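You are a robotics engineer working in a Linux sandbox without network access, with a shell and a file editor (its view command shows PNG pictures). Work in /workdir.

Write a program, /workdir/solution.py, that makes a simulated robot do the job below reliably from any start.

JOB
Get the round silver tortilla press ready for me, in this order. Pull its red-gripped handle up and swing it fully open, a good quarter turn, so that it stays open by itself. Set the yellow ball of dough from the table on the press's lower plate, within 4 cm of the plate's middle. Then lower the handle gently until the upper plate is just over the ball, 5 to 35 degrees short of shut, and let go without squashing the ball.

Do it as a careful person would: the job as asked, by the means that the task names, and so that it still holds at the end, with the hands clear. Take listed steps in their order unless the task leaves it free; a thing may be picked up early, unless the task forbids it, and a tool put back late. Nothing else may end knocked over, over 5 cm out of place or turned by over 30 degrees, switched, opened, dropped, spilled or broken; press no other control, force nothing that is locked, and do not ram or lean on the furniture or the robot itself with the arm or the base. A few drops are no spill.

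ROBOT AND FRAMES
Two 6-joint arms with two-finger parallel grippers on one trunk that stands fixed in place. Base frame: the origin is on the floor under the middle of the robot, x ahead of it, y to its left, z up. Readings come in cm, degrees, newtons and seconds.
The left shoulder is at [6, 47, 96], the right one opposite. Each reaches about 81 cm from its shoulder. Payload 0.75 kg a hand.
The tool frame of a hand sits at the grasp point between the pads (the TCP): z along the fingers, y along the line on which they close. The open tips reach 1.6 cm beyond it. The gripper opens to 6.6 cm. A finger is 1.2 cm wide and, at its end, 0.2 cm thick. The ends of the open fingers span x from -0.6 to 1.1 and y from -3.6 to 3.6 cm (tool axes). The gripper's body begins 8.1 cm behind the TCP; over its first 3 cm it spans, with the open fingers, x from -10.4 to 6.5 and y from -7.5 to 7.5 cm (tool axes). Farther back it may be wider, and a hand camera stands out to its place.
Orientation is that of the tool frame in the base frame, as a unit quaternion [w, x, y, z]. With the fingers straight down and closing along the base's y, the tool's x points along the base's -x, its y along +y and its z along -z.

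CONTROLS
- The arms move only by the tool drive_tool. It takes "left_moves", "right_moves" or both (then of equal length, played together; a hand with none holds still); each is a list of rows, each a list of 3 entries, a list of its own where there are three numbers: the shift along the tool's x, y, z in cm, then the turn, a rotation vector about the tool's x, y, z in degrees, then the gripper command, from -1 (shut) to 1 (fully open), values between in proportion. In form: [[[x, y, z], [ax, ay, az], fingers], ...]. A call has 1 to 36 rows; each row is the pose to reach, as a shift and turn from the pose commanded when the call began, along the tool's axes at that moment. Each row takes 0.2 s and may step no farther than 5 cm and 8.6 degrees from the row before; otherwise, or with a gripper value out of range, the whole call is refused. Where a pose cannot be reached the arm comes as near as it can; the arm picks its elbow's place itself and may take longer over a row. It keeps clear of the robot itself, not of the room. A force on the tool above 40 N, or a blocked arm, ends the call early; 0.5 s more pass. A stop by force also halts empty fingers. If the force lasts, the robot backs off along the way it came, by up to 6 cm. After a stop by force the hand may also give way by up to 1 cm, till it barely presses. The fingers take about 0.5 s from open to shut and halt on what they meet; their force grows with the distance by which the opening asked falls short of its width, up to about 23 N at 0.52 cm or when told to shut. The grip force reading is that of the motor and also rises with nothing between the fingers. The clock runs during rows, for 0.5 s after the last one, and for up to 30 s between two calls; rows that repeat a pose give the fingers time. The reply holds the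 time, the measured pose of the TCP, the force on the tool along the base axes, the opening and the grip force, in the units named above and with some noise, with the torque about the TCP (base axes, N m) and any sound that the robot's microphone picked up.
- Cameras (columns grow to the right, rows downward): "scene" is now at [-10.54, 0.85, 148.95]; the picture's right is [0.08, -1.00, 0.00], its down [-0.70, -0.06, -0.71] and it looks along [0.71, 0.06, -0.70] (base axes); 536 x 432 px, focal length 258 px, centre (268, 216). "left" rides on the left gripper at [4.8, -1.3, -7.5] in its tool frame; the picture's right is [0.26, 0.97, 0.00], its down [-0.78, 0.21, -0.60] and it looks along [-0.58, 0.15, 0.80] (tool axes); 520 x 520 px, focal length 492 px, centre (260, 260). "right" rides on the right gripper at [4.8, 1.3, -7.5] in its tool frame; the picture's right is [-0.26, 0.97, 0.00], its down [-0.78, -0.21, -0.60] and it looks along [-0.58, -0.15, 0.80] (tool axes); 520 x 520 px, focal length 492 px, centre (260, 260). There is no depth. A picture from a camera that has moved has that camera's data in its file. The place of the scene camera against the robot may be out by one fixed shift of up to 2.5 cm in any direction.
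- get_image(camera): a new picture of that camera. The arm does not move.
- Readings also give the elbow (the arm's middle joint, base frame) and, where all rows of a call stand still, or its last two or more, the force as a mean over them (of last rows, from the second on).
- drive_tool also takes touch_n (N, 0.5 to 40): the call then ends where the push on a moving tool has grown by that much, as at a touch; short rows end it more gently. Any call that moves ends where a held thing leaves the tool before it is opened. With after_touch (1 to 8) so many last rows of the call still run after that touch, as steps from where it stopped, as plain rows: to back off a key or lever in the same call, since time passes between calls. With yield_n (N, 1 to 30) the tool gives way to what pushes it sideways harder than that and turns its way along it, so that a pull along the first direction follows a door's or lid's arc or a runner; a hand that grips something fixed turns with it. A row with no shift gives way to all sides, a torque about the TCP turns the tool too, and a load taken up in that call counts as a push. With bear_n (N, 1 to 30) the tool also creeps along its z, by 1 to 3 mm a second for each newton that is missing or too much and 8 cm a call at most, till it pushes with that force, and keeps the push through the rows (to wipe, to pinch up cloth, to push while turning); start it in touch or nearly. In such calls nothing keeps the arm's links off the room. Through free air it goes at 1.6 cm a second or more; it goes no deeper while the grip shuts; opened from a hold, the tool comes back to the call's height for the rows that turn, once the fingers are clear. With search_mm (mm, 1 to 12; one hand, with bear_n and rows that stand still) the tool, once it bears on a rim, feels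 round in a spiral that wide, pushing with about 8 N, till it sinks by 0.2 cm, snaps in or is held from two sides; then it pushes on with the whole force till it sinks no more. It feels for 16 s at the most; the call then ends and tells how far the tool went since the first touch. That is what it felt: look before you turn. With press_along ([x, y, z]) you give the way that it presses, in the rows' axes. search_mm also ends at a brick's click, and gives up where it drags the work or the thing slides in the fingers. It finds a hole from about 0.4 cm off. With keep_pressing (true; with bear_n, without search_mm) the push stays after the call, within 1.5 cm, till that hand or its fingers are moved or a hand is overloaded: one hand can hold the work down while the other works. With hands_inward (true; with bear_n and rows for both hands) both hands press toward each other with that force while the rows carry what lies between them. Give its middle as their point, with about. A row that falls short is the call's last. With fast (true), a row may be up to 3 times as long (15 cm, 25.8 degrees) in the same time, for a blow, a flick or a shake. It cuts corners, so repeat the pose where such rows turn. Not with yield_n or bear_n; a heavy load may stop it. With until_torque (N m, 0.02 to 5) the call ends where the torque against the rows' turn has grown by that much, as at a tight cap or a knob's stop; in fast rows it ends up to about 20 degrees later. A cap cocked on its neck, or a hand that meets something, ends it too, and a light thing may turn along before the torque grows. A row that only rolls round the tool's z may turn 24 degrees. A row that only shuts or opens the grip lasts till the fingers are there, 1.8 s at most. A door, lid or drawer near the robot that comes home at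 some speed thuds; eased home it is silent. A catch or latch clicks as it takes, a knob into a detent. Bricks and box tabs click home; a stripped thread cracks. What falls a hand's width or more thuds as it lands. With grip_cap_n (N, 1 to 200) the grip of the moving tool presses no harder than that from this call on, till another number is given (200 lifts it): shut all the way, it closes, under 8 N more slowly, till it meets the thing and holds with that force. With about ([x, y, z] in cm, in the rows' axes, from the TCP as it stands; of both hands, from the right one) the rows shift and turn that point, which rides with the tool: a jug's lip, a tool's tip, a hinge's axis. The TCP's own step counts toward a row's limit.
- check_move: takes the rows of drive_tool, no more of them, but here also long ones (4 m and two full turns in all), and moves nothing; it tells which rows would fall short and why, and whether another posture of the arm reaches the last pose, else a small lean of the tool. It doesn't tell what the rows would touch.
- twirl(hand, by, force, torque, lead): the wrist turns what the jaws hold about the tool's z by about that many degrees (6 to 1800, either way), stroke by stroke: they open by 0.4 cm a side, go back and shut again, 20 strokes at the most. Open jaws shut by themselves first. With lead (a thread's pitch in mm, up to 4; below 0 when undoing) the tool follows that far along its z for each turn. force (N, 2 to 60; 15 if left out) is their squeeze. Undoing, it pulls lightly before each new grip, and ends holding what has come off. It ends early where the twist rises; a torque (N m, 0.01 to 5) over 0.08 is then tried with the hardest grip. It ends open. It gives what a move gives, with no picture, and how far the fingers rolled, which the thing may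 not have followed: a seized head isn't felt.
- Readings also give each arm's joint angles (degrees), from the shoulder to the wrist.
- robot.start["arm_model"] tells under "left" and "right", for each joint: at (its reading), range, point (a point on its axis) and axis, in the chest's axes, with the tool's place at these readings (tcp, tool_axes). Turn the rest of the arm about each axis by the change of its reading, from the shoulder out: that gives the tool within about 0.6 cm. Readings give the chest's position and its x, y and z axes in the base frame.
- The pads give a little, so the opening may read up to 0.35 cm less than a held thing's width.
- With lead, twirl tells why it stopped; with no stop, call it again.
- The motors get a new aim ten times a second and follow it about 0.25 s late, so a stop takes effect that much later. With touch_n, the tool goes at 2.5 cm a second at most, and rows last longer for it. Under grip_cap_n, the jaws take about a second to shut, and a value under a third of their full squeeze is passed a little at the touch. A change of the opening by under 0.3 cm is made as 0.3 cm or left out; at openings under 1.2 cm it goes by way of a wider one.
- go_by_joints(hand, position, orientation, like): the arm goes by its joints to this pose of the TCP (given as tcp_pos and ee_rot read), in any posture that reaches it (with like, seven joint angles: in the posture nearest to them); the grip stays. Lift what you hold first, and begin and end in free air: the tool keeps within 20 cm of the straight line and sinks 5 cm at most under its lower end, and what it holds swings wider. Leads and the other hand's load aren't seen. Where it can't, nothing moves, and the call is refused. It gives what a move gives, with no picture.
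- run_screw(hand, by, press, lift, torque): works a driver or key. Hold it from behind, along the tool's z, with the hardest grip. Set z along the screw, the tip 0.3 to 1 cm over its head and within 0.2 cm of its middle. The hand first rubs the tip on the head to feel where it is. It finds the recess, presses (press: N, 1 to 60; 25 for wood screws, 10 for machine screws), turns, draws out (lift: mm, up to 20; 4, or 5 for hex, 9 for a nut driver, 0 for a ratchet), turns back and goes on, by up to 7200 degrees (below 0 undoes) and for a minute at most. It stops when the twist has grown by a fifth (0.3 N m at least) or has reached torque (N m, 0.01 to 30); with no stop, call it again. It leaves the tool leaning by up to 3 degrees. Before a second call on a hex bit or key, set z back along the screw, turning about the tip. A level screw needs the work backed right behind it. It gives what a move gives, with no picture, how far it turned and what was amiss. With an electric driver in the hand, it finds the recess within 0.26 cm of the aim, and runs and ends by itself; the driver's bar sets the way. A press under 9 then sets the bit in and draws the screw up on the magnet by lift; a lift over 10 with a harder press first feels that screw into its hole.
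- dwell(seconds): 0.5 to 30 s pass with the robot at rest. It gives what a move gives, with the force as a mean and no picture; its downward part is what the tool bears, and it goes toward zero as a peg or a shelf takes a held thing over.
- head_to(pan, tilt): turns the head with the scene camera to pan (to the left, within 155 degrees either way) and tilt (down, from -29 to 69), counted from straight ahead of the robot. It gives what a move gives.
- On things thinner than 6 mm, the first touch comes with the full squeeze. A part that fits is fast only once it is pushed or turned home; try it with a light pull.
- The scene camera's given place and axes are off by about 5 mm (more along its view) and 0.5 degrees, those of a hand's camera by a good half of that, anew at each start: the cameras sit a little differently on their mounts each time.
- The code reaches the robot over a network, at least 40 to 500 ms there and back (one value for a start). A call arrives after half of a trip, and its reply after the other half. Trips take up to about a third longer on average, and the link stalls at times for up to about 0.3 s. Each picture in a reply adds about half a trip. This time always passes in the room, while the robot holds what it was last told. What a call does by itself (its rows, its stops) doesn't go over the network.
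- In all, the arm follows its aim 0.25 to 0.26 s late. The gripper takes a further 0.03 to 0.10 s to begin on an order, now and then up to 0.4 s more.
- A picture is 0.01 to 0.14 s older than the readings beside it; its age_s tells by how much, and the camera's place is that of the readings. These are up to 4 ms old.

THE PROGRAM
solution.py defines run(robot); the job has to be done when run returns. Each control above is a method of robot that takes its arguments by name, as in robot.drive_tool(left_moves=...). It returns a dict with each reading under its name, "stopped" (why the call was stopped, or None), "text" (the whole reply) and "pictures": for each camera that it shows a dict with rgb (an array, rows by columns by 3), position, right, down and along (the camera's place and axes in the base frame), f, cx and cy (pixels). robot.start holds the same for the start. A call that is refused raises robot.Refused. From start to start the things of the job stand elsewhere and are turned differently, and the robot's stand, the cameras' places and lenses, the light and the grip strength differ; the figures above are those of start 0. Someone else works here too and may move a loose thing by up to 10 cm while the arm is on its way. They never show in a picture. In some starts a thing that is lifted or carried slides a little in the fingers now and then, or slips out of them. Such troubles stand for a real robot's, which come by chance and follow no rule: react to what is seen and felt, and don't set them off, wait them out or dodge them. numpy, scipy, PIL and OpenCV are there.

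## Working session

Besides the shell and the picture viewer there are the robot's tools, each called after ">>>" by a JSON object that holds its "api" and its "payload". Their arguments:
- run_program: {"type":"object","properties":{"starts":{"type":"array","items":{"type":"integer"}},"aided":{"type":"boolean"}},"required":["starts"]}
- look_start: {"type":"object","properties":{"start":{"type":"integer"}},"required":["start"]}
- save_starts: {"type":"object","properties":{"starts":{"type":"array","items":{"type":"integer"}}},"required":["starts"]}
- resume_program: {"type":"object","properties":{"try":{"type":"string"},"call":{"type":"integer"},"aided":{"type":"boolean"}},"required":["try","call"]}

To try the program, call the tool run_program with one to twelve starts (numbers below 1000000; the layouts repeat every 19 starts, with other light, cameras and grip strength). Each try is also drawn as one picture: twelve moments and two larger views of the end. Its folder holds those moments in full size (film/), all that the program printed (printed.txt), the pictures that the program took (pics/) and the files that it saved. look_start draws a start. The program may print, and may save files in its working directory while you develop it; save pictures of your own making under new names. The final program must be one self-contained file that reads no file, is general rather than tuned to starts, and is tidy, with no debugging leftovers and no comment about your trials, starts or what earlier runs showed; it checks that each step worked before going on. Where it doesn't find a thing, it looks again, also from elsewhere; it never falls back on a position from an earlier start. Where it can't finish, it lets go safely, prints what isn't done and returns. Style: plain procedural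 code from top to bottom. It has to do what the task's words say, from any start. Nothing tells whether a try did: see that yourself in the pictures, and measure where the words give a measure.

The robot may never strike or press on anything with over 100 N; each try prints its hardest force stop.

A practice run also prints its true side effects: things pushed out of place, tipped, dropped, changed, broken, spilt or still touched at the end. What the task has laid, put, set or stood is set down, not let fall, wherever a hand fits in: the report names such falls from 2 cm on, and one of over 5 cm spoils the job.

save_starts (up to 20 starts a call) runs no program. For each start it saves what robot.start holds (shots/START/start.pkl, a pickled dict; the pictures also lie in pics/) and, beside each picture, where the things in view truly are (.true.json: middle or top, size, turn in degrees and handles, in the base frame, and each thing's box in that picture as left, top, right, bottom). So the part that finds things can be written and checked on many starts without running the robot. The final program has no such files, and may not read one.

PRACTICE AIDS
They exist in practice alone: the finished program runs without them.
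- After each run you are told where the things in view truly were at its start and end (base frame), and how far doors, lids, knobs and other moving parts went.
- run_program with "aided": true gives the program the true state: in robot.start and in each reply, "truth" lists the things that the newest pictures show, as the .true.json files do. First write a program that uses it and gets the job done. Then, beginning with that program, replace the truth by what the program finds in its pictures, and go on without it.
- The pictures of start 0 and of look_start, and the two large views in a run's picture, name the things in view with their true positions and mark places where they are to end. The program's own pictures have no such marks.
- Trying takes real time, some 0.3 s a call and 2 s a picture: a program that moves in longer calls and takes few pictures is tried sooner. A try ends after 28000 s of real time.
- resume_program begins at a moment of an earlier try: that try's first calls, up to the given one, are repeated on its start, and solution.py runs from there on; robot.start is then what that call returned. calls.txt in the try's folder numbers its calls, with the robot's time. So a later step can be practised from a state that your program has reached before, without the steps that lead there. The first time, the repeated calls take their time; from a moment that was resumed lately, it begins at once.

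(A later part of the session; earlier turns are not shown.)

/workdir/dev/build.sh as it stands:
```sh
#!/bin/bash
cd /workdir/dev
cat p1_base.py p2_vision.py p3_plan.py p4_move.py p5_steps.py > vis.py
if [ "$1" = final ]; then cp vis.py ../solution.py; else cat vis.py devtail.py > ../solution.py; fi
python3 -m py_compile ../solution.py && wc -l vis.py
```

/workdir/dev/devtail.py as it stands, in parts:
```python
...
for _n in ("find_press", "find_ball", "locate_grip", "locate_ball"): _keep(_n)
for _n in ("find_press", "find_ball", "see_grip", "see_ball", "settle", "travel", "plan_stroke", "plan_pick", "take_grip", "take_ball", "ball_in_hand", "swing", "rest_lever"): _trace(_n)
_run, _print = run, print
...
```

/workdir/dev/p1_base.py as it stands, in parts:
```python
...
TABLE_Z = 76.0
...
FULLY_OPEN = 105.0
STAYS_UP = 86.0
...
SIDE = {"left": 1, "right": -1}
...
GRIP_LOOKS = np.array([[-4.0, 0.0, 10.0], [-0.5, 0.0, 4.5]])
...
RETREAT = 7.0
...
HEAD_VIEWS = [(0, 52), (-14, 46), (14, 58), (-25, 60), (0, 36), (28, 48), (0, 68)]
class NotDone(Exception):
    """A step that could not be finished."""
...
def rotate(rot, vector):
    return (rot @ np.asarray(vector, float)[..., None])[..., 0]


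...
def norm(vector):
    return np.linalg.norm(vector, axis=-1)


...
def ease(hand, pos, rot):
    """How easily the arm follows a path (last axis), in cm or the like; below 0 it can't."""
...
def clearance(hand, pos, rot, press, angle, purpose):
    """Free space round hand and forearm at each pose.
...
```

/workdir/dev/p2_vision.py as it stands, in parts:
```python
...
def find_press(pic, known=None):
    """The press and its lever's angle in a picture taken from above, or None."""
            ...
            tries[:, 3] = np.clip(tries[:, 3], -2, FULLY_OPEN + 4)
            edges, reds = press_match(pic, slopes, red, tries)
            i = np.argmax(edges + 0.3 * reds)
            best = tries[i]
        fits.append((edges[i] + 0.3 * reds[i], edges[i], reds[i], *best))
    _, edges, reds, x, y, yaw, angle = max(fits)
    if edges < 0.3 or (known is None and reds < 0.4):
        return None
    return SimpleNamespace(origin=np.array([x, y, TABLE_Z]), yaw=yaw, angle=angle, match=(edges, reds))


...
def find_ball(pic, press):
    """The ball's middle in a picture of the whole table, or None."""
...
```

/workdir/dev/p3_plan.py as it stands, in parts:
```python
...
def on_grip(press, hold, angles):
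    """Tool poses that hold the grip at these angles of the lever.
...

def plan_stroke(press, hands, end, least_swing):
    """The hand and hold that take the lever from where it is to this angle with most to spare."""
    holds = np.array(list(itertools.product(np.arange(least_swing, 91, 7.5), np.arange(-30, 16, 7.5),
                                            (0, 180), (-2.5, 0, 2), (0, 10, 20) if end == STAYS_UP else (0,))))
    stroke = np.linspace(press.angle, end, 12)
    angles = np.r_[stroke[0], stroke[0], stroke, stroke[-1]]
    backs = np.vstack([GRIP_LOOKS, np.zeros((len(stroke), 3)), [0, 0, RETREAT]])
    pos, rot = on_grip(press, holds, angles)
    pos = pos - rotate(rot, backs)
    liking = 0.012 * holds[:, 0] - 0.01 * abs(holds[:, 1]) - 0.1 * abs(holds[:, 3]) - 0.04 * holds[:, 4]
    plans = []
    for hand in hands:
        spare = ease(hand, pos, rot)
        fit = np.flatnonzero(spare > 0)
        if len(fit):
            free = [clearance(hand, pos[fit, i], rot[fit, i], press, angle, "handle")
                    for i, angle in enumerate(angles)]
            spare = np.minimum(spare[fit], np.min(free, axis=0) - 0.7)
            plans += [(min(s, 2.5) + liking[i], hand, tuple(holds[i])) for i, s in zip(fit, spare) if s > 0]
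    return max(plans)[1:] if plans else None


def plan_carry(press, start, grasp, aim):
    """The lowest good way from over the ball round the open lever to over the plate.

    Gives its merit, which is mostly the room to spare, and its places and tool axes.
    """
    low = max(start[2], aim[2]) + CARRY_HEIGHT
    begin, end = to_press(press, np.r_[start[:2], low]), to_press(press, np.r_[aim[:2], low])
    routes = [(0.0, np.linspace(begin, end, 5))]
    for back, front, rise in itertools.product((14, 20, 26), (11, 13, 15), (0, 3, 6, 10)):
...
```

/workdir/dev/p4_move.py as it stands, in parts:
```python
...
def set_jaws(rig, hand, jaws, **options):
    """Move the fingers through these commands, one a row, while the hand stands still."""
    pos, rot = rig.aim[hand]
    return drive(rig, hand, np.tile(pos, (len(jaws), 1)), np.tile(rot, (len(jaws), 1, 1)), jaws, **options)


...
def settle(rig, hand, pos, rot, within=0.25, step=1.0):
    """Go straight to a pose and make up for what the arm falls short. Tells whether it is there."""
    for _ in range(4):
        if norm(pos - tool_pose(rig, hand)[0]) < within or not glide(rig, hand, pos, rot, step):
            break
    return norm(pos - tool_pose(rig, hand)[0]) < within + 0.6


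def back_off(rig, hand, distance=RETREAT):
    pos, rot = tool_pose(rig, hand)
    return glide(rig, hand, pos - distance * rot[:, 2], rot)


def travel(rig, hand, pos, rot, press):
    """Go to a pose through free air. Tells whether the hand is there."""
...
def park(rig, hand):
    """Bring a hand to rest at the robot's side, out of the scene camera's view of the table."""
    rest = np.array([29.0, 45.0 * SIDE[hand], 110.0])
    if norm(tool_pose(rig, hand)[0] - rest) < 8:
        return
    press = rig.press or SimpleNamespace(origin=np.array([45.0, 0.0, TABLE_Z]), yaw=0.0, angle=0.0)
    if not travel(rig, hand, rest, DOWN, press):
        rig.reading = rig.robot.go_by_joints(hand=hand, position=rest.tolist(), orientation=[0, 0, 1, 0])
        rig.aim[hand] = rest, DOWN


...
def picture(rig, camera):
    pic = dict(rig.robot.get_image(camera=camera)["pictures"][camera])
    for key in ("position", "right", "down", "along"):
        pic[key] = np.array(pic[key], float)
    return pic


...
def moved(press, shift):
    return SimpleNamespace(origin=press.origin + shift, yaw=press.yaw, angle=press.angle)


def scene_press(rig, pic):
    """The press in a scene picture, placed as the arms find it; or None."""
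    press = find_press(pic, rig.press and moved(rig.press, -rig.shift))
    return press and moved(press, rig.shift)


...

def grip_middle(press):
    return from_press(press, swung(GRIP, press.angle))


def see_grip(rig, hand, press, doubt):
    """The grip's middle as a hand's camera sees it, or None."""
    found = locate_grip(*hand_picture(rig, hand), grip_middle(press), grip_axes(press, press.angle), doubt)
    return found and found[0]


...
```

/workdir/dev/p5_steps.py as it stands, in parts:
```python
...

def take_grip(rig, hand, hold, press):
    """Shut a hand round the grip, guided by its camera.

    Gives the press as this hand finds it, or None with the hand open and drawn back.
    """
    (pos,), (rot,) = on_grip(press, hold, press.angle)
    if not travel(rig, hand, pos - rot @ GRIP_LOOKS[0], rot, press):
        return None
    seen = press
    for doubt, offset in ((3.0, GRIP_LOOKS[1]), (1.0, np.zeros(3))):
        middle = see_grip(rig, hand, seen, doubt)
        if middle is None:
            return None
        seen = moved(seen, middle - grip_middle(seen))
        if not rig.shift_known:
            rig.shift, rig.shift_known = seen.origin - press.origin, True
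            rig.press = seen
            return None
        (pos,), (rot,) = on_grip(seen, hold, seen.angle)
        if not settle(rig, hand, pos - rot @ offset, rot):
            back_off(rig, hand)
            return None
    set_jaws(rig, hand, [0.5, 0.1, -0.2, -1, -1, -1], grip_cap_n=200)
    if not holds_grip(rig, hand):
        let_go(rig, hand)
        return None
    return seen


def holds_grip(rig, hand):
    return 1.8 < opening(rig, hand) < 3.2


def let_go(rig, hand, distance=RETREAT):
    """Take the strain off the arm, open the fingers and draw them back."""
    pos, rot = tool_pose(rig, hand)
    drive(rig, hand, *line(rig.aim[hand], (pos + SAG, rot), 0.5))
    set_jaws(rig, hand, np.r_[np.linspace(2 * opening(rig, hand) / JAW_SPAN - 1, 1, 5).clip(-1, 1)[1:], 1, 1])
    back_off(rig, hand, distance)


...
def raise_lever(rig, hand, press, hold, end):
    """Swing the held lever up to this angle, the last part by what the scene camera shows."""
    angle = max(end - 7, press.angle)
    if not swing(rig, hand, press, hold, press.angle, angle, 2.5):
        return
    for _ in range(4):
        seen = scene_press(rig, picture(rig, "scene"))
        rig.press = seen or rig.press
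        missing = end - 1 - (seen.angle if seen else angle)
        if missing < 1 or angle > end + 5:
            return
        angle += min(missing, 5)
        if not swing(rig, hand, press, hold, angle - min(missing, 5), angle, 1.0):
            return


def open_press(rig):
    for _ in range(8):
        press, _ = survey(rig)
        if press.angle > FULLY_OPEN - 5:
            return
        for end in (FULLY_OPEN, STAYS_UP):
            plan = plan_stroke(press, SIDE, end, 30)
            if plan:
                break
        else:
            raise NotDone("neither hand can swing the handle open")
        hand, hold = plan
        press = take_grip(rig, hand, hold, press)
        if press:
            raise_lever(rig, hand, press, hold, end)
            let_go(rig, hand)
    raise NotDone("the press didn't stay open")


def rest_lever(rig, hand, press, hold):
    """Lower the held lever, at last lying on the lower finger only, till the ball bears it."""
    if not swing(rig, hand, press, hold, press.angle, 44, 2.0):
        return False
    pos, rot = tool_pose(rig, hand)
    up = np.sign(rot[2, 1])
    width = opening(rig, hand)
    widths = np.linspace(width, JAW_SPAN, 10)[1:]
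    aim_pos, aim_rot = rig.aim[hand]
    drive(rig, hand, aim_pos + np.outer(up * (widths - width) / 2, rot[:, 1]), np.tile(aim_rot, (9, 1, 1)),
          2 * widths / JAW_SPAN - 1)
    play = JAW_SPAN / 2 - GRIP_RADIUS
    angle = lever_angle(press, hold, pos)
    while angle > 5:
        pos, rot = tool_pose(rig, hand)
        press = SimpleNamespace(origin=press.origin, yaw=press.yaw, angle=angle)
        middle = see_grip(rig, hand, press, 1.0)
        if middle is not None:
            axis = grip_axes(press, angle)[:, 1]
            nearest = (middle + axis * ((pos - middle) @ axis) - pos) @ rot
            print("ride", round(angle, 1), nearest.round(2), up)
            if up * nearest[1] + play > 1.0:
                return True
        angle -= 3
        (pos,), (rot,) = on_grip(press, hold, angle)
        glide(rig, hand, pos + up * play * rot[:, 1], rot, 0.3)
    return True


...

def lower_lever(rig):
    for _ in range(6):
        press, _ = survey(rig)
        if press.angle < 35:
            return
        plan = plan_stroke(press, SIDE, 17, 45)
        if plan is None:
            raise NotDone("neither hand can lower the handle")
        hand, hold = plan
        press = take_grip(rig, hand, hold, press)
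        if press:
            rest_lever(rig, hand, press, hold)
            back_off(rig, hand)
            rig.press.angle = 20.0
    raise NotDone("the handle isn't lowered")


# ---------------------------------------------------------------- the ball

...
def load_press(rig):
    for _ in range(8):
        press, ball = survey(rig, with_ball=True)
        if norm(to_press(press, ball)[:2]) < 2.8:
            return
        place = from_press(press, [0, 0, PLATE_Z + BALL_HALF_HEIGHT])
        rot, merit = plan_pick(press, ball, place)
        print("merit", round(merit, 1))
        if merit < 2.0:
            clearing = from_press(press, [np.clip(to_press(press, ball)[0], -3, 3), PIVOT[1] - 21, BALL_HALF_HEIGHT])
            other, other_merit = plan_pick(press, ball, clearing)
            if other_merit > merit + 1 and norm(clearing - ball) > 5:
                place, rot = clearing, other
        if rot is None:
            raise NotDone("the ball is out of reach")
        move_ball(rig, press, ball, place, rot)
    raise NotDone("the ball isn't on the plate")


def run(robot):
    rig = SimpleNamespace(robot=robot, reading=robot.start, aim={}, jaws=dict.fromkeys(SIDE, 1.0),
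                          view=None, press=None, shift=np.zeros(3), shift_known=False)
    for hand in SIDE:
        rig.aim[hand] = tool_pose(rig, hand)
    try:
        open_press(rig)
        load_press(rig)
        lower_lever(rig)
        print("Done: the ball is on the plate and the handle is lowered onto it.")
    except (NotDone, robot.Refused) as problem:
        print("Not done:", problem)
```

```bash
cd /workdir/dev; python3 - <<'EOF'
s=open('p3_plan.py').read()
a=s.index('def plan_stroke');b=s.index('def plan_carry')
s=s[:a]+'''def plan_stroke(hand, press, end, least_swing):
    """The hold that takes the lever from where it is to this angle with most to spare, and its merit."""
    drifts = (0,) if max(press.angle, end) > 95 else (0, 10, 20, 30)
    holds = np.array(list(itertools.product(np.arange(least_swing, 91, 7.5), np.arange(-30, 16, 7.5),
                                            (0, 180), (-2.5, 0, 2), drifts)))
    stroke = np.linspace(press.angle, end, 12)
    angles = np.r_[stroke[0], stroke[0], stroke, stroke[-1]]
    backs = np.vstack([GRIP_LOOKS, np.zeros((len(stroke), 3)), [0, 0, RETREAT]])
    pos, rot = on_grip(press, holds, angles)
    pos = pos - rotate(rot, backs)
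    spare = ease(hand, pos, rot)
    fit = spare > 0
    if fit.any():
        free = [clearance(hand, pos[fit, i], rot[fit, i], press, angle, "handle") for i, angle in enumerate(angles)]
        spare[fit] = np.minimum(spare[fit], np.min(free, axis=0) - 0.7)
    liking = 0.012 * holds[:, 0] - 0.01 * abs(holds[:, 1]) - 0.1 * abs(holds[:, 3]) - 0.05 * holds[:, 4]
    merit = np.where(spare > 0, np.minimum(spare, 2.5) + liking, -9.0)
    return tuple(holds[np.argmax(merit)]), merit.max()


'''+s[b:]
open('p3_plan.py','w').write(s)

s=open('p4_move.py').read()
a=s.index('def scene_press');b=s.index('def grip_middle')
s=s[:a]+'''def press_for(rig, hand):
    """The press where this arm's readings place it, which is some cm from where the scene camera does."""
    return moved(rig.press, rig.shift[hand])


def survey(rig, with_ball=False):
    """Get both arms out of the way and find the press, turning the head as needed. Gives the ball if asked."""
    for hand in SIDE:
        park(rig, hand)
    for view in HEAD_VIEWS:
        if view != rig.view:
            rig.reading, rig.view = rig.robot.head_to(pan=view[0], tilt=view[1]), view
        pic = picture(rig, "scene")
        press = find_press(pic, rig.press)
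        if press is not None:
            rig.press = press
            ball = find_ball(pic, press) if with_ball else None
            if ball is not None or not with_ball:
                return ball
    raise NotDone("can't find the " + ("ball" if rig.press else "press"))


'''+s[b:]
s=s.replace('''    press = rig.press or SimpleNamespace(origin=np.array([45.0, 0.0, TABLE_Z]), yaw=0.0, angle=0.0)
''','''    unseen = SimpleNamespace(origin=np.array([45.0, 0.0, TABLE_Z]), yaw=0.0, angle=0.0)
    press = press_for(rig, hand) if rig.press else unseen
''')
open('p4_move.py','w').write(s)

s=open('p2_vision.py').read()
s=s.replace("yaw=yaw, angle=angle, match","yaw=yaw, angle=angle if angle > 4 else 0.0, match")
open('p2_vision.py','w').write(s)

s=open('p5_steps.py').read()
a=s.index('def take_grip');b=s.index('def holds_grip')
s=s[:a]+'''def choose_stroke(rig, ends, least_swing):
    """Hand, hold and end angle for the first of these ends that a hand can reach, or None."""
    for end in ends:
        plans = {hand: plan_stroke(hand, press_for(rig, hand), end, least_swing) for hand in SIDE}
        hand = max(plans, key=lambda hand: plans[hand][1])
        if plans[hand][1] > -9:
            return hand, plans[hand][0], end
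    return None


def sight_grip(rig, ends, least_swing):
    """Bring a hand before the grip and find the grip with its camera, till plan and view agree."""
    for tries in range(5):
        stroke = choose_stroke(rig, ends, least_swing)
        hand, hold, _ = stroke or choose_stroke(rig, [rig.press.angle], 30) or (None, None, None)
        if hand is None:
            break
        park(rig, "left" if hand == "right" else "right")
        press = press_for(rig, hand)
        (pos,), (rot,) = on_grip(press, hold, press.angle)
        middle = see_grip(rig, hand, press, 3.0) if travel(rig, hand, pos - rot @ GRIP_LOOKS[0], rot, press) else None
        if middle is None:
            return None
        correction = middle - grip_middle(press)
        rig.sighted.add(hand)
        for arm in {hand} | set(SIDE) - rig.sighted:
            rig.shift[arm] = rig.shift[hand] + correction if arm == hand else middle - grip_middle(rig.press)
        if stroke and (norm(correction) < 1.2 or tries > 2):
            return stroke
    raise NotDone("neither hand can move the handle that far")


def take_grip(rig, hand, hold):
    """Shut a hand round the grip that it has sighted.

    Gives the press as the hand finds it from close by, or None with the hand open and drawn back.
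    """
    press = press_for(rig, hand)
    (pos,), (rot,) = on_grip(press, hold, press.angle)
    middle = see_grip(rig, hand, press, 1.0) if settle(rig, hand, pos - rot @ GRIP_LOOKS[1], rot, 0.5) else None
    if middle is not None:
        press = moved(press, middle - grip_middle(press))
        (pos,), (rot,) = on_grip(press, hold, press.angle)
        if settle(rig, hand, pos, rot):
            see_grip(rig, hand, press, 1.0)
            set_jaws(rig, hand, [0.5, 0.1, -0.2, -1, -1, -1], grip_cap_n=200)
            if holds_grip(rig, hand):
                return press
    let_go(rig, hand)
    return None


'''+s[b:]
s=s.replace("seen = scene_press(rig, picture(rig, \"scene\"))","seen = find_press(picture(rig, \"scene\"), rig.press)")
a=s.index('def open_press');b=s.index('def rest_lever')
s=s[:a]+'''def open_press(rig):
    for _ in range(8):
        survey(rig)
        if rig.press.angle > FULLY_OPEN - 5:
            return
        stroke = sight_grip(rig, [end for end in (FULLY_OPEN, STAYS_UP) if end > rig.press.angle + 4], 30)
        press = stroke and take_grip(rig, *stroke[:2])
        if press:
            hand, hold, end = stroke
            raise_lever(rig, hand, press, hold, end)
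            let_go(rig, hand)
    raise NotDone("the press didn't stay open")


'''+s[b:]
a=s.index('def lower_lever');b=s.index('# ---------------------------------------------------------------- the ball')
s=s[:a]+'''def lower_lever(rig):
    for _ in range(6):
        survey(rig)
        if rig.press.angle < 35:
            return
        stroke = sight_grip(rig, [17], 45)
        press = stroke and take_grip(rig, *stroke[:2])
        if press:
            hand, hold, end = stroke
            rest_lever(rig, hand, press, hold)
            back_off(rig, hand)
            rig.press.angle = 20.0
    raise NotDone("the handle isn't lowered")


'''+s[b:]
s=s.replace('''        press, ball = survey(rig, with_ball=True)
''','''        ball = survey(rig, with_ball=True) + rig.shift["right"]
        press = press_for(rig, "right")
''')
s=s.replace("shift=np.zeros(3), shift_known=False)","shift=dict.fromkeys(SIDE, np.zeros(3)), sighted=set())")
open('p5_steps.py','w').write(s)
s=open('devtail.py').read()
s=s.replace('"plan_stroke"','"choose_stroke"')
open('devtail.py','w').write(s)
EOF
./build.sh
```

```text
982 vis.py
```

>>> {"api": "run_program", "payload": {"starts": [0], "aided": true}}

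```text
start 0: the program ran to its end; ended at 213 s after 102 calls; force stops 0; side effects: none; picture: runs/010_start0/film.png
truly, at the start (base frame, cm): tortilla press lever middle [43.0, 1.6, 80.6], turned to -0.0 degrees (shut 0.0, open 105.0); masa ball middle [50.5, -34.7, 77.6], turned 137.0 degrees; tortilla press plate top [43.0, 0.0, 78.8], turned -180.0 degrees; tortilla press middle [43.0, -0.2, 79.5], turned -180.0 degrees
truly, at the end (base frame, cm): tortilla press lever middle [42.9, 0.8, 84.1], turned to 17.5 degrees (shut 0.0, open 105.0); tortilla press plate top [42.9, -0.1, 78.8], turned -179.0 degrees
truly, parts that move: tortilla press lever turns from 0 (shut) to 105 (open) degrees: -0 at the start, -0 to 105 on the way, 17.5 at the end
merit 4.2
ride 45.8 [-0.01 -1.77  1.  ] 1.0
ride 42.8 [-0.09 -1.86  0.82] 1.0
ride 39.8 [-0.09 -2.27  0.18] 1.0
ride 36.8 [-0.08 -1.93  0.46] 1.0
ride 33.8 [-0.08 -1.88  0.59] 1.0
ride 30.8 [-0.06 -1.9   0.6 ] 1.0
ride 27.8 [-0.09 -1.96  0.58] 1.0
ride 24.8 [-0.07 -1.92  0.6 ] 1.0
ride 21.8 [-0.09 -1.96  0.64] 1.0
ride 18.8 [-0.08 -1.96  0.62] 1.0
ride 15.8 [-0.04 -1.95  0.3 ] 1.0
ride 12.8 [ 0.04 -0.44 -0.29] 1.0
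Done: the ball is on the plate and the handle is lowered onto it.
```

View /workdir/runs/010_start0/film.png

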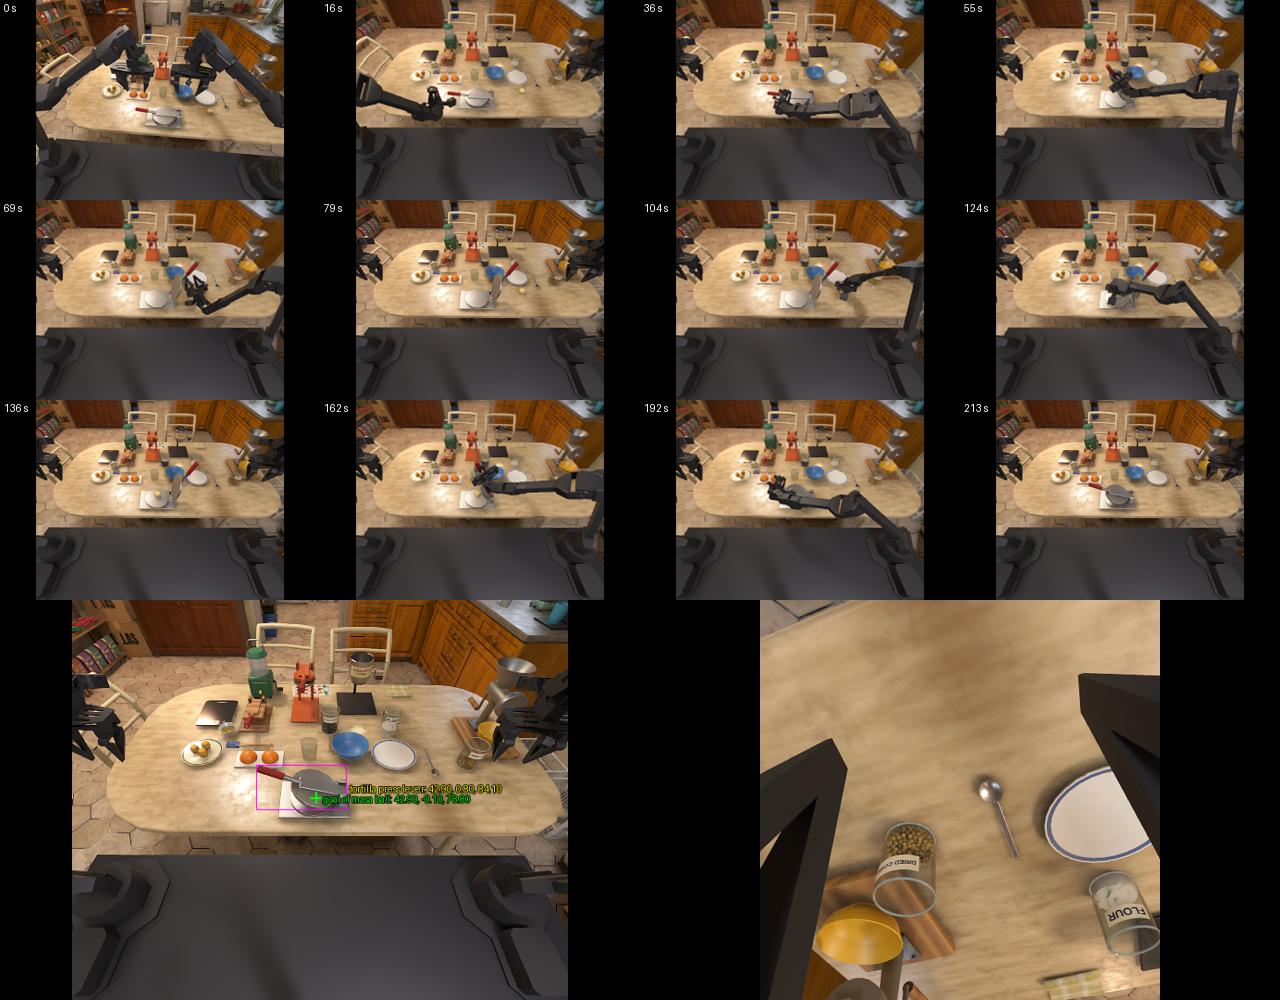

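```bash
cd /workdir; cat runs/010_start0/log.txt | sed 's/ q=\[.*\] / /; s/<(3, 3)>//' | cut -c1-210
```

```text
   #1 t=3.8 left n=15 p=[29.27, 44.99, 110.49] F=[11.4, -2.3, 9.5] w=6.61 g=0.0  
travel ( left [29.0, 45.0, 110.0]  P([45.0, 0.0, 76.0] yaw 0.0 ang 0.0 [])) -> True
   #2 t=7.8 right n=15 p=[29.29, -44.93, 110.3] F=[10.7, 1.8, 8.1] w=6.61 g=0.1  
travel ( right [29.0, -45.0, 110.0]  P([45.0, 0.0, 76.0] yaw 0.0 ang 0.0 [])) -> True
   #3 head_to {'pan': 0, 'tilt': 52}
   #4 pic scene | TRUE lever (-0.0, [43.0, -10.3, 80.0], [43.0, 16.0, 83.3]) plate [43.0, 0.0, 78.8] ball ([50.5, -34.7, 77.6], [4.7, 4.7, 3.2], 0)
find_press (None) -> P([45.04, 2.57, 76.0] yaw 0.6 ang 0.0 [0.6  0.99])
choose_stroke ( (105.00 86.00) 30) -> (left (75.00 0.00 0.00 0.00 20.00) 86.00)
   #5 t=15.7 left n=22 p=[35.79, 26.65, 92.77] F=[1.9, -3.9, 5.8] w=6.61 g=0.1  
   #6 t=17.6 left n=5 p=[36.25, 21.75, 87.62] F=[0.8, -5.3, 4.7] w=6.61 g=0.1  
travel ( left [35.94, 22.03, 86.31]  P([45.04, 2.57, 76.0] yaw 0.6 ang 0.0 [])) -> True
   #7 pic left | TRUE lever (-0.0, [43.0, -10.3, 80.0], [43.0, 16.0, 83.3]) plate [43.0, 0.0, 78.8] ball ([50.5, -34.7, 77.6], [4.7, 4.7, 3.2], 0)
see_grip ( left P([45.04, 2.57, 76.0] yaw 0.6 ang 0.0 []) 3.00) -> [45.17, 15.61, 82.5]
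choose_stroke ( (105.00 86.00) 30) -> (right (60.00 -22.50 0.00 -2.50 0.00) 105.00)
   #8 t=23.7 left n=22 p=[28.97, 41.75, 104.8] F=[-0.1, -1.4, -8.5] w=6.61 g=0.1  
   #9 t=25.6 left n=5 p=[29.01, 45.11, 109.97] F=[0.1, -1.0, -7.4] w=6.61 g=0.1  
travel ( left [29.0, 45.0, 110.0]  P([45.35, -0.39, 75.2] yaw 0.6 ang 0.0 [])) -> True
   #10 t=30.9 right n=22 p=[38.51, -21.89, 101.04] F=[-9.5, -11.5, -2.2] w=6.61 g=0.0  
   #11 t=36.2 right n=22 p=[37.43, 9.79, 89.58] F=[-6.2, -17.1, 4.1] w=6.61 g=0.1  
   #12 t=37.7 right n=3 p=[36.67, 12.18, 88.05] F=[-4.7, -14.5, 5.4] w=6.61 g=0.1  
travel ( right [36.52, 12.39, 87.06]  P([45.35, -0.39, 75.2] yaw 0.6 ang 0.0 [])) -> True
   #13 pic right | TRUE lever (-0.0, [43.0, -10.3, 80.0], [43.0, 16.0, 83.3]) plate [43.0, 0.0, 78.8] ball ([50.5, -34.7, 77.6], [4.7, 4.7, 3.2], 0)
see_grip ( right P([45.35, -0.39, 75.2] yaw 0.6 ang 0.0 []) 3.00) -> [46.15, 14.68, 83.42]
choose_stroke ( (105.00 86.00) 30) -> (right (60.00 -15.00 0.00 -2.50 0.00) 105.00)
   #14 t=40.1 right n=4 p=[37.89, 12.62, 89.1] F=[-4.5, -21.4, 3.2] w=6.61 g=0.0  
travel ( right [37.57, 12.77, 88.15]  P([46.32, -1.31, 76.12] yaw 0.6 ang 0.0 [])) -> True
   #15 pic right | TRUE lever (-0.0, [43.0, -10.3, 80.0], [43.0, 16.0, 83.3]) plate [43.0, 0.0, 78.8] ball ([50.5, -34.7, 77.6], [4.7, 4.7, 3.2], 0)
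see_grip ( right P([46.32, -1.31, 76.12] yaw 0.6 ang 0.0 []) 3.00) -> [45.63, 14.26, 82.99]
   #16 t=43.0 right n=7 p=[42.06, 11.29, 84.59] F=[-6.7, -13.3, 6.0] w=6.61 g=0.1  
   #17 t=44.1 right n=1 p=[42.59, 11.04, 84.31] F=[-9.6, -19.1, 6.4] w=6.61 g=0.0  
settle ( right [42.45, 10.99, 84.33]  0.50) -> True
   #18 pic right | TRUE lever (-0.0, [43.0, -10.3, 80.0], [43.0, 16.0, 83.3]) plate [43.0, 0.0, 78.8] ball ([50.5, -34.7, 77.6], [4.7, 4.7, 3.2], 0)
see_grip ( right P([45.8, -1.74, 75.69] yaw 0.6 ang 0.0 []) 1.00) -> [45.18, 14.93, 83.1]
   #19 t=46.7 right n=5 p=[45.8, 12.57, 82.28] F=[-10.4, -21.8, 8.4] w=6.61 g=0.1  
settle ( right [45.88, 12.74, 82.35] ) -> True
   #20 pic right | TRUE lever (-0.0, [43.0, -10.3, 80.0], [43.0, 16.0, 83.3]) plate [43.0, 0.0, 78.8] ball ([50.5, -34.7, 77.6], [4.7, 4.7, 3.2], 0)
see_grip ( right P([45.35, -1.06, 75.8] yaw 0.6 ang 0.0 []) 1.00) -> [45.06, 14.99, 82.96]
   #21 t=49.6 right n=6 p=[45.83, 12.71, 82.22] F=[-7.4, -16.6, 6.7] w=2.0 g=23.5  
take_grip ( right (60.00 -15.00 0.00 -2.50 0.00)) -> P([45.35, -1.06, 75.8] yaw 0.6 ang 0.0 [])
   #22 t=54.9 right n=22 p=[45.57, 1.64, 101.53] F=[9.6, 17.5, 1.4] w=2.0 g=22.8  
   #23 t=59.4 right n=18 p=[45.67, -16.54, 104.75] F=[-7.0, 2.1, 7.1] w=2.0 g=22.8  
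swing ( right P([45.35, -1.06, 75.8] yaw 0.6 ang 0.0 []) (60.00 -15.00 0.00 -2.50 0.00) 0.00 98.00 2.50) -> True
   #24 pic scene | TRUE lever (98.3, [43.0, -10.4, 80.2], [43.5, -17.5, 105.7]) plate [42.9, -0.1, 78.9] ball ([50.5, -34.7, 77.6], [4.7, 4.7, 3.2], 0)
find_press (P([45.04, 2.57, 76.0] yaw 0.6 ang 0.0 [0.6  0.99])) -> P([45.03, 2.65, 76.0] yaw 3.8 ang 101.8 [0.65 0.78])
   #25 t=61.8 right n=3 p=[45.81, -17.47, 104.53] F=[-5.1, 2.5, 5.4] w=1.98 g=23.5  
swing ( right P([45.35, -1.06, 75.8] yaw 0.6 ang 0.0 []) (60.00 -15.00 0.00 -2.50 0.00) 98.00 100.21 1.00) -> True
   #26 pic scene | TRUE lever (100.6, [43.1, -10.4, 80.2], [43.7, -18.5, 105.4]) plate [43.0, -0.1, 79.0] ball ([50.5, -34.7, 77.6], [4.7, 4.7, 3.2], 0)
find_press (P([45.03, 2.65, 76.0] yaw 3.8 ang 101.8 [0.65 0.78])) -> P([44.94, 2.54, 76.0] yaw 3.8 ang 104.0 [0.67 0.77])
   #27 t=64.3 right n=4 p=[45.61, -17.16, 104.53] F=[-6.4, -2.5, -8.2] w=1.96 g=23.2  
   #28 t=66.7 right n=6 p=[45.95, -17.49, 104.36] F=[-1.1, 0.5, -6.6] w=6.57 g=0.0  
   #29 t=69.0 right n=7 p=[40.4, -20.01, 101.93] F=[7.8, 5.8, -7.5] w=6.57 g=0.1  
   #30 t=74.3 right n=22 p=[32.68, -48.05, 104.35] F=[1.8, 1.0, -7.8] w=6.57 g=0.1  
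   #31 t=77.6 right n=12 p=[29.09, -45.08, 110.0] F=[2.6, 1.1, -8.6] w=6.57 g=0.0  
travel ( right [29.0, -45.0, 110.0]  P([45.69, -1.77, 75.69] yaw 3.8 ang 104.0 [])) -> True
   #32 pic scene | TRUE lever (105.0, [43.0, -10.4, 80.0], [43.1, -20.4, 104.6]) plate [42.9, -0.1, 78.8] ball ([50.5, -34.7, 77.6], [4.7, 4.7, 3.2], 0)
find_press (P([44.94, 2.54, 76.0] yaw 3.8 ang 104.0 [0.67 0.77])) -> P([44.94, 2.77, 76.0] yaw 1.9 ang 105.9 [0.68 0.98])
   #33 pic scene | TRUE lever (105.0, [43.0, -10.4, 80.0], [43.1, -20.4, 104.6]) plate [42.9, -0.1, 78.8] ball ([50.5, -34.7, 77.6], [4.7, 4.7, 3.2], 0)
find_press (P([44.94, 2.77, 76.0] yaw 1.9 ang 105.9 [0.68 0.98])) -> P([44.94, 2.71, 76.0] yaw 2.7 ang 106.1 [0.68 0.98])
find_ball (P([44.94, 2.71, 76.0] yaw 2.7 ang 106.1 [0.68 0.98])) -> [52.17, -33.0, 77.6]
plan_pick (P([45.7, -1.6, 75.69] yaw 2.7 ang 106.1 []) [52.92, -37.31, 77.29] [45.7, -1.6, 80.09]) -> ( 4.21)
PRINT merit 4.2
   #34 t=85.5 right n=22 p=[47.82, -40.24, 96.53] F=[-13.2, -3.1, -1.6] w=6.57 g=0.1  
   #35 t=88.2 right n=9 p=[52.78, -37.48, 91.54] F=[-11.4, -3.1, 0.1] w=6.57 g=0.0  
travel ( right [53.06, -37.34, 90.79]  P([45.7, -1.6, 75.69] yaw 2.7 ang 106.1 [])) -> True
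   #36 pic right | TRUE lever (105.0, [43.0, -10.4, 80.0], [43.1, -20.4, 104.6]) plate [42.9, -0.1, 78.8] ball ([50.5, -34.7, 77.6], [4.7, 4.7, 3.2], 0)
see_ball ( [52.92, -37.31, 77.29] 5.00) -> [50.1, -35.99, 77.22]
   #37 t=92.0 right n=10 p=[49.48, -35.33, 83.65] F=[3.2, 1.1, 6.0] w=6.57 g=0.0  
   #38 t=93.2 right n=1 p=[49.04, -35.47, 83.16] F=[-0.3, 0.4, 4.8] w=6.57 g=0.0  
   #39 t=94.3 right n=1 p=[48.92, -35.62, 83.04] F=[-4.4, 0.0, 2.1] w=6.57 g=0.1  
settle ( right [49.01, -35.7, 83.2]  0.20) -> True
   #40 pic right | TRUE lever (105.0, [43.0, -10.4, 80.0], [43.1, -20.4, 104.6]) plate [42.9, -0.1, 78.8] ball ([50.5, -34.7, 77.6], [4.7, 4.7, 3.2], 0)
see_ball ( [50.1, -35.99, 77.22] 2.00) -> [50.84, -35.83, 77.18]
   #41 t=96.6 right n=4 p=[49.66, -35.81, 79.38] F=[-10.6, -2.7, 4.7] w=6.57 g=0.0  
   #42 t=97.7 right n=1 p=[50.14, -35.67, 79.46] F=[-11.3, -3.6, 4.2] w=6.57 g=0.0  
settle ( right [50.12, -35.64, 79.54]  0.20) -> True
   #43 pic right | TRUE lever (105.0, [43.0, -10.4, 80.0], [43.1, -20.4, 104.6]) plate [42.9, -0.1, 78.8] ball ([50.5, -34.7, 77.6], [4.7, 4.7, 3.2], 0)
see_ball ( [50.84, -35.83, 77.18] 1.00) -> [51.09, -35.78, 77.2]
   #44 t=99.8 right n=3 p=[51.05, -35.65, 77.81] F=[-11.2, -2.5, 5.9] w=6.57 g=0.0  
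settle ( right [51.09, -35.78, 77.7]  0.20) -> True
   #45 t=104.1 right n=10 p=[51.29, -35.66, 77.84] F=[-5.0, -1.3, 4.9] w=4.3 g=3.6  
   #46 pic right | TRUE lever (105.0, [43.0, -10.4, 80.0], [43.1, -20.4, 104.6]) plate [42.9, -0.1, 78.8] ball ([50.5, -34.5, 77.6], [4.7, 4.7, 3.2], 0)
see_ball ( [51.47, -35.71, 77.38] 1.00) -> [51.2, -35.53, 77.24]
ball_in_hand () -> [-0.34, -0.09, 0.51]
take_ball ( P([45.7, -1.6, 75.69] yaw 2.7 ang 106.1 []) [52.92, -37.31, 77.29] ) -> [-0.34, -0.09, 0.51]
   #47 t=110.1 right n=22 p=[31.71, -23.5, 83.41] F=[-5.9, -9.8, 1.4] w=4.3 g=3.3  
   #48 t=115.2 right n=20 p=[45.65, -1.43, 83.46] F=[-17.3, -24.2, 0.4] w=4.3 g=3.4  
   #49 pic right | TRUE lever (105.0, [43.0, -10.4, 80.0], [43.1, -20.4, 104.6]) plate [42.9, -0.1, 78.8] ball ([44.6, -0.1, 83.1], [4.7, 4.7, 3.2], 0)
see_ball ( [45.83, -1.48, 83.0] 1.00) -> [45.55, -1.25, 82.9]
ball_in_hand () -> [-0.34, -0.14, 0.46]
   #50 t=117.2 right n=2 p=[45.86, -1.6, 82.54] F=[1.8, 4.1, 6.0] w=4.3 g=4.2  
   #51 t=118.3 right n=1 p=[45.91, -1.9, 82.05] F=[2.6, 4.0, 4.4] w=4.3 g=3.6  
settle ( right [45.8, -1.78, 82.15]  0.40) -> True
   #52 t=120.0 right n=4 p=[45.9, -1.92, 80.85] F=[-3.6, -6.1, 4.3] w=4.3 g=3.7  
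   #53 t=121.1 right n=1 p=[45.86, -1.83, 80.83] F=[-14.6, -22.6, 3.8] w=4.3 g=3.7  
settle ( right [45.8, -1.78, 80.95]  0.20 0.30) -> True
   #54 pic right | TRUE lever (105.0, [43.0, -10.4, 80.0], [43.1, -20.4, 104.6]) plate [42.9, -0.1, 78.8] ball ([44.8, -0.5, 80.4], [4.7, 4.7, 3.2], 0)
   #55 t=123.9 right n=5 p=[45.81, -1.76, 80.63] F=[3.8, 7.0, 4.0] w=6.59 g=0.0  
   #56 t=126.4 right n=8 p=[43.1, -1.59, 84.49] F=[1.3, -0.2, -8.1] w=6.61 g=0.0  
   #57 t=131.8 right n=22 p=[32.4, -33.86, 109.51] F=[12.3, 6.1, 6.1] w=6.61 g=0.1  
   #58 t=134.6 right n=10 p=[29.34, -45.15, 110.3] F=[9.4, 1.3, 3.5] w=6.61 g=0.1  
travel ( right [29.0, -45.0, 110.0]  P([45.7, -1.6, 75.69] yaw 2.7 ang 106.1 [])) -> True
   #59 pic scene | TRUE lever (105.0, [43.0, -10.4, 80.0], [43.1, -20.4, 104.6]) plate [42.9, -0.1, 78.8] ball ([44.8, -0.5, 80.4], [4.7, 4.7, 3.2], 0)
find_press (P([44.94, 2.71, 76.0] yaw 2.7 ang 106.1 [0.68 0.98])) -> P([44.89, 2.67, 76.0] yaw 2.4 ang 105.9 [0.68 0.99])
find_ball (P([44.89, 2.67, 76.0] yaw 2.4 ang 105.9 [0.68 0.99])) -> [46.49, 1.87, 80.4]
   #60 pic scene | TRUE lever (105.0, [43.0, -10.4, 80.0], [43.1, -20.4, 104.6]) plate [42.9, -0.1, 78.8] ball ([44.8, -0.5, 80.4], [4.7, 4.7, 3.2], 0)
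find_press (P([44.89, 2.67, 76.0] yaw 2.4 ang 105.9 [0.68 0.99])) -> P([44.86, 2.79, 76.0] yaw 2.0 ang 105.9 [0.68 0.98])
choose_stroke ( (17) 45) -> (right (67.50 -7.50 0.00 0.00 0.00) 17)
   #61 t=142.0 right n=22 p=[36.4, -37.61, 113.47] F=[-0.2, -0.1, 5.2] w=6.61 g=0.0  
   #62 t=144.9 right n=10 p=[37.69, -27.08, 106.24] F=[1.8, 2.2, 8.2] w=6.61 g=0.0  
travel ( right [37.6, -27.02, 104.99]  P([45.61, -1.52, 75.69] yaw 2.0 ang 105.9 [])) -> True
   #63 pic right | TRUE lever (105.0, [43.0, -10.4, 80.0], [43.1, -20.4, 104.6]) plate [42.9, -0.1, 78.8] ball ([44.8, -0.5, 80.4], [4.7, 4.7, 3.2], 0)
see_grip ( right P([45.61, -1.52, 75.69] yaw 2.0 ang 105.9 []) 3.00) -> [45.12, -20.67, 105.87]
choose_stroke ( (17) 45) -> (right (67.50 -7.50 0.00 0.00 0.00) 17)
   #64 t=147.2 right n=3 p=[36.56, -25.65, 106.78] F=[1.3, -0.9, -13.9] w=6.61 g=0.0  
travel ( right [36.38, -25.5, 106.79]  P([44.39, 0.0, 77.48] yaw 2.0 ang 105.9 [])) -> True
   #65 pic right | TRUE lever (105.0, [43.0, -10.4, 80.0], [43.1, -20.4, 104.6]) plate [42.9, -0.1, 78.8] ball ([44.8, -0.5, 80.4], [4.7, 4.7, 3.2], 0)
see_grip ( right P([44.39, 0.0, 77.48] yaw 2.0 ang 105.9 []) 3.00) -> [45.59, -20.74, 106.09]
   #66 t=150.1 right n=7 p=[41.79, -22.19, 106.39] F=[-8.7, -7.0, 5.4] w=6.61 g=0.0  
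   #67 t=151.2 right n=1 p=[42.2, -22.14, 105.51] F=[-8.2, -7.5, 5.6] w=6.61 g=0.0  
settle ( right [42.19, -22.15, 105.49]  0.50) -> True
   #68 pic right | TRUE lever (105.0, [43.0, -10.4, 80.0], [43.1, -20.4, 104.6]) plate [42.9, -0.1, 78.8] ball ([44.8, -0.5, 80.4], [4.7, 4.7, 3.2], 0)
see_grip ( right P([44.86, -0.07, 77.71] yaw 2.0 ang 105.9 []) 1.00) -> [44.77, -20.61, 105.87]
   #69 t=153.6 right n=4 p=[45.45, -20.47, 106.23] F=[-8.9, -6.9, 3.7] w=6.61 g=0.0  
settle ( right [45.49, -20.35, 106.09] ) -> True
   #70 pic right | TRUE lever (105.0, [43.0, -10.4, 80.0], [43.1, -20.4, 104.6]) plate [42.9, -0.1, 78.8] ball ([44.8, -0.5, 80.4], [4.7, 4.7, 3.2], 0)
see_grip ( right P([44.04, 0.06, 77.48] yaw 2.0 ang 105.9 []) 1.00) -> [44.54, -20.61, 105.61]
   #71 t=156.5 right n=6 p=[45.54, -20.36, 106.1] F=[-6.9, -6.4, 4.8] w=2.07 g=22.9  
take_grip ( right (67.50 -7.50 0.00 0.00 0.00)) -> P([44.04, 0.06, 77.48] yaw 2.0 ang 105.9 [])
   #72 t=161.8 right n=22 p=[45.96, -1.89, 105.64] F=[-3.3, -21.2, -5.7] w=1.91 g=23.0  
   #73 t=164.5 right n=9 p=[46.02, 5.18, 101.32] F=[-6.8, -26.5, -4.0] w=1.91 g=23.2  
swing ( right P([44.04, 0.06, 77.48] yaw 2.0 ang 105.9 []) (67.50 -7.50 0.00 0.00 0.00) 105.91 44 2.00) -> True
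   #74 t=167.2 right n=9 p=[45.03, 5.89, 101.78] F=[6.8, 21.7, -5.9] w=6.61 g=0.8  
   #75 pic right | TRUE lever (39.6, [43.0, -10.4, 80.0], [42.8, 7.8, 99.3]) plate [42.9, -0.1, 78.8] ball ([44.8, -0.5, 80.4], [4.7, 4.7, 3.2], 0)
see_grip ( right P([44.04, 0.06, 77.48] yaw 2.0 ang 45.8 []) 1.00) -> [45.2, 6.71, 99.41]
PRINT ride 45.8 [-0.01 -1.77  1.  ] 1.0
   #76 t=169.5 right n=4 p=[45.19, 5.67, 102.05] F=[2.3, 11.7, -7.1] w=6.61 g=1.1  
   #77 pic right | TRUE lever (40.5, [43.0, -10.4, 80.0], [42.8, 7.5, 99.6]) plate [42.9, -0.1, 78.8] ball ([44.8, -0.5, 80.4], [4.7, 4.7, 3.2], 0)
see_grip ( right P([44.04, 0.06, 77.48] yaw 2.0 ang 42.8 []) 1.00) -> [45.19, 6.42, 99.7]
PRINT ride 42.8 [-0.09 -1.86  0.82] 1.0
   #78 t=172.0 right n=5 p=[45.78, 6.04, 104.6] F=[-7.8, -17.5, 0.3] w=6.59 g=0.7  
   #79 pic right | TRUE lever (43.2, [43.0, -10.4, 80.0], [42.8, 6.5, 100.4]) plate [42.9, -0.1, 78.8] ball ([44.8, -0.5, 80.4], [4.7, 4.7, 3.2], 0)
see_grip ( right P([44.04, 0.06, 77.48] yaw 2.0 ang 39.8 []) 1.00) -> [45.17, 5.3, 100.42]
PRINT ride 39.8 [-0.09 -2.27  0.18] 1.0
   #80 t=176.4 right n=14 p=[45.4, 7.78, 101.34] F=[-8.6, -17.3, 2.0] w=6.59 g=0.8  
   #81 pic right | TRUE lever (36.4, [43.0, -10.4, 80.0], [42.8, 8.8, 98.3]) plate [42.9, -0.1, 78.8] ball ([44.8, -0.5, 80.4], [4.7, 4.7, 3.2], 0)
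see_grip ( right P([44.04, 0.06, 77.48] yaw 2.0 ang 36.8 []) 1.00) -> [45.11, 7.58, 98.3]
PRINT ride 36.8 [-0.08 -1.93  0.46] 1.0
   #82 t=179.1 right n=6 p=[45.24, 8.81, 99.94] F=[-7.2, -17.8, 1.4] w=6.59 g=0.5  
   #83 pic right | TRUE lever (32.9, [43.0, -10.4, 80.0], [42.8, 9.9, 97.1]) plate [42.9, -0.1, 78.8] ball ([44.8, -0.5, 80.4], [4.7, 4.7, 3.2], 0)
see_grip ( right P([44.04, 0.06, 77.48] yaw 2.0 ang 33.8 []) 1.00) -> [45.07, 8.62, 97.06]
PRINT ride 33.8 [-0.08 -1.88  0.59] 1.0
   #84 t=181.6 right n=5 p=[45.22, 9.89, 98.81] F=[-8.1, -20.8, 1.4] w=6.59 g=0.4  
   #85 pic right | TRUE lever (29.8, [43.0, -10.4, 80.0], [42.8, 10.8, 96.0]) plate [42.9, -0.1, 78.8] ball ([44.8, -0.5, 80.4], [4.7, 4.7, 3.2], 0)
see_grip ( right P([44.04, 0.06, 77.48] yaw 2.0 ang 30.8 []) 1.00) -> [45.06, 9.5, 95.88]
PRINT ride 30.8 [-0.06 -1.9   0.6 ] 1.0
   #86 t=183.9 right n=4 p=[45.21, 10.63, 98.11] F=[-7.5, -21.9, 0.8] w=6.59 g=0.2  
   #87 pic right | TRUE lever (27.7, [43.0, -10.4, 80.0], [42.8, 11.3, 95.2]) plate [42.9, -0.1, 78.8] ball ([44.8, -0.5, 80.4], [4.7, 4.7, 3.2], 0)
see_grip ( right P([44.04, 0.06, 77.48] yaw 2.0 ang 27.8 []) 1.00) -> [45.02, 10.0, 95.08]
PRINT ride 27.8 [-0.09 -1.96  0.58] 1.0
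   #88 t=186.7 right n=6 p=[45.12, 11.56, 96.87] F=[-8.8, -21.7, 2.0] w=6.59 g=0.6  
   #89 pic right | TRUE lever (24.7, [43.0, -10.4, 80.0], [42.8, 12.1, 94.0]) plate [42.9, -0.1, 78.8] ball ([44.8, -0.5, 80.4], [4.7, 4.7, 3.2], 0)
see_grip ( right P([44.04, 0.06, 77.48] yaw 2.0 ang 24.8 []) 1.00) -> [44.98, 10.75, 93.89]
PRINT ride 24.8 [-0.07 -1.92  0.6 ] 1.0
   #90 t=189.2 right n=5 p=[45.07, 12.27, 95.74] F=[-8.7, -23.5, 1.5] w=6.59 g=0.3  
   #91 pic right | TRUE lever (22.1, [43.0, -10.4, 80.0], [42.8, 12.7, 93.0]) plate [42.9, -0.1, 78.8] ball ([44.8, -0.5, 80.4], [4.7, 4.7, 3.2], 0)
see_grip ( right P([44.04, 0.06, 77.48] yaw 2.0 ang 21.8 []) 1.00) -> [44.95, 11.34, 92.77]
PRINT ride 21.8 [-0.09 -1.96  0.64] 1.0
   #92 t=191.7 right n=5 p=[45.06, 13.08, 94.33] F=[-9.8, -25.0, 2.4] w=6.59 g=0.5  
   #93 pic right | TRUE lever (18.9, [43.0, -10.4, 80.0], [42.8, 13.4, 91.7]) plate [42.9, -0.1, 78.8] ball ([44.8, -0.5, 80.4], [4.7, 4.7, 3.2], 0)
see_grip ( right P([44.04, 0.06, 77.48] yaw 2.0 ang 18.8 []) 1.00) -> [44.93, 11.99, 91.42]
PRINT ride 18.8 [-0.08 -1.96  0.62] 1.0
   #94 t=194.3 right n=5 p=[45.25, 13.53, 93.57] F=[-7.7, -22.5, 3.3] w=6.55 g=0.1  
   #95 pic right | TRUE lever (17.6, [43.0, -10.4, 80.0], [42.8, 13.7, 91.1]) plate [42.9, -0.1, 78.8] ball ([44.8, -0.5, 80.3], [4.7, 4.7, 3.2], 0)
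see_grip ( right P([44.04, 0.06, 77.48] yaw 2.0 ang 15.8 []) 1.00) -> [44.84, 12.24, 90.85]
PRINT ride 15.8 [-0.04 -1.95  0.3 ] 1.0
   #96 t=197.0 right n=6 p=[45.14, 14.3, 91.95] F=[-9.6, -29.3, 4.3] w=6.55 g=0.1  
   #97 pic right | TRUE lever (17.6, [43.0, -10.4, 80.0], [42.8, 13.7, 91.1]) plate [42.9, -0.1, 78.8] ball ([44.8, -0.5, 80.3], [4.7, 4.7, 3.2], 0)
see_grip ( right P([44.04, 0.06, 77.48] yaw 2.0 ang 12.8 []) 1.00) -> [44.77, 12.35, 90.84]
PRINT ride 12.8 [ 0.04 -0.44 -0.29] 1.0
rest_lever ( right P([44.04, 0.06, 77.48] yaw 2.0 ang 105.9 []) (67.50 -7.50 0.00 0.00 0.00)) -> True
   #98 t=199.9 right n=7 p=[38.81, 12.25, 91.35] F=[8.4, 25.4, -6.4] w=6.55 g=0.1  
   #99 t=205.3 right n=22 p=[37.33, -12.3, 107.17] F=[9.7, 18.2, 2.8] w=6.55 g=0.0  
   #100 t=210.7 right n=22 p=[29.77, -44.27, 110.47] F=[12.3, 2.1, 5.5] w=6.55 g=0.2  
   #101 t=211.9 right n=1 p=[29.31, -45.07, 110.42] F=[11.8, 2.0, 6.5] w=6.55 g=0.1  
travel ( right [29.0, -45.0, 110.0]  P([44.86, -0.07, 77.71] yaw 2.0 ang 20.0 [])) -> True
   #102 pic scene | TRUE lever (17.5, [43.0, -10.4, 80.0], [42.8, 13.7, 91.1]) plate [42.9, -0.1, 78.8] ball None
find_press (P([44.86, 2.79, 76.0] yaw 2.0 ang 20.0 [0.68 0.98])) -> P([44.35, 2.46, 76.0] yaw -0.1 ang 16.3 [0.62 0.99])
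PRINT Done: the ball is on the plate and the handle is lowered onto it.
```

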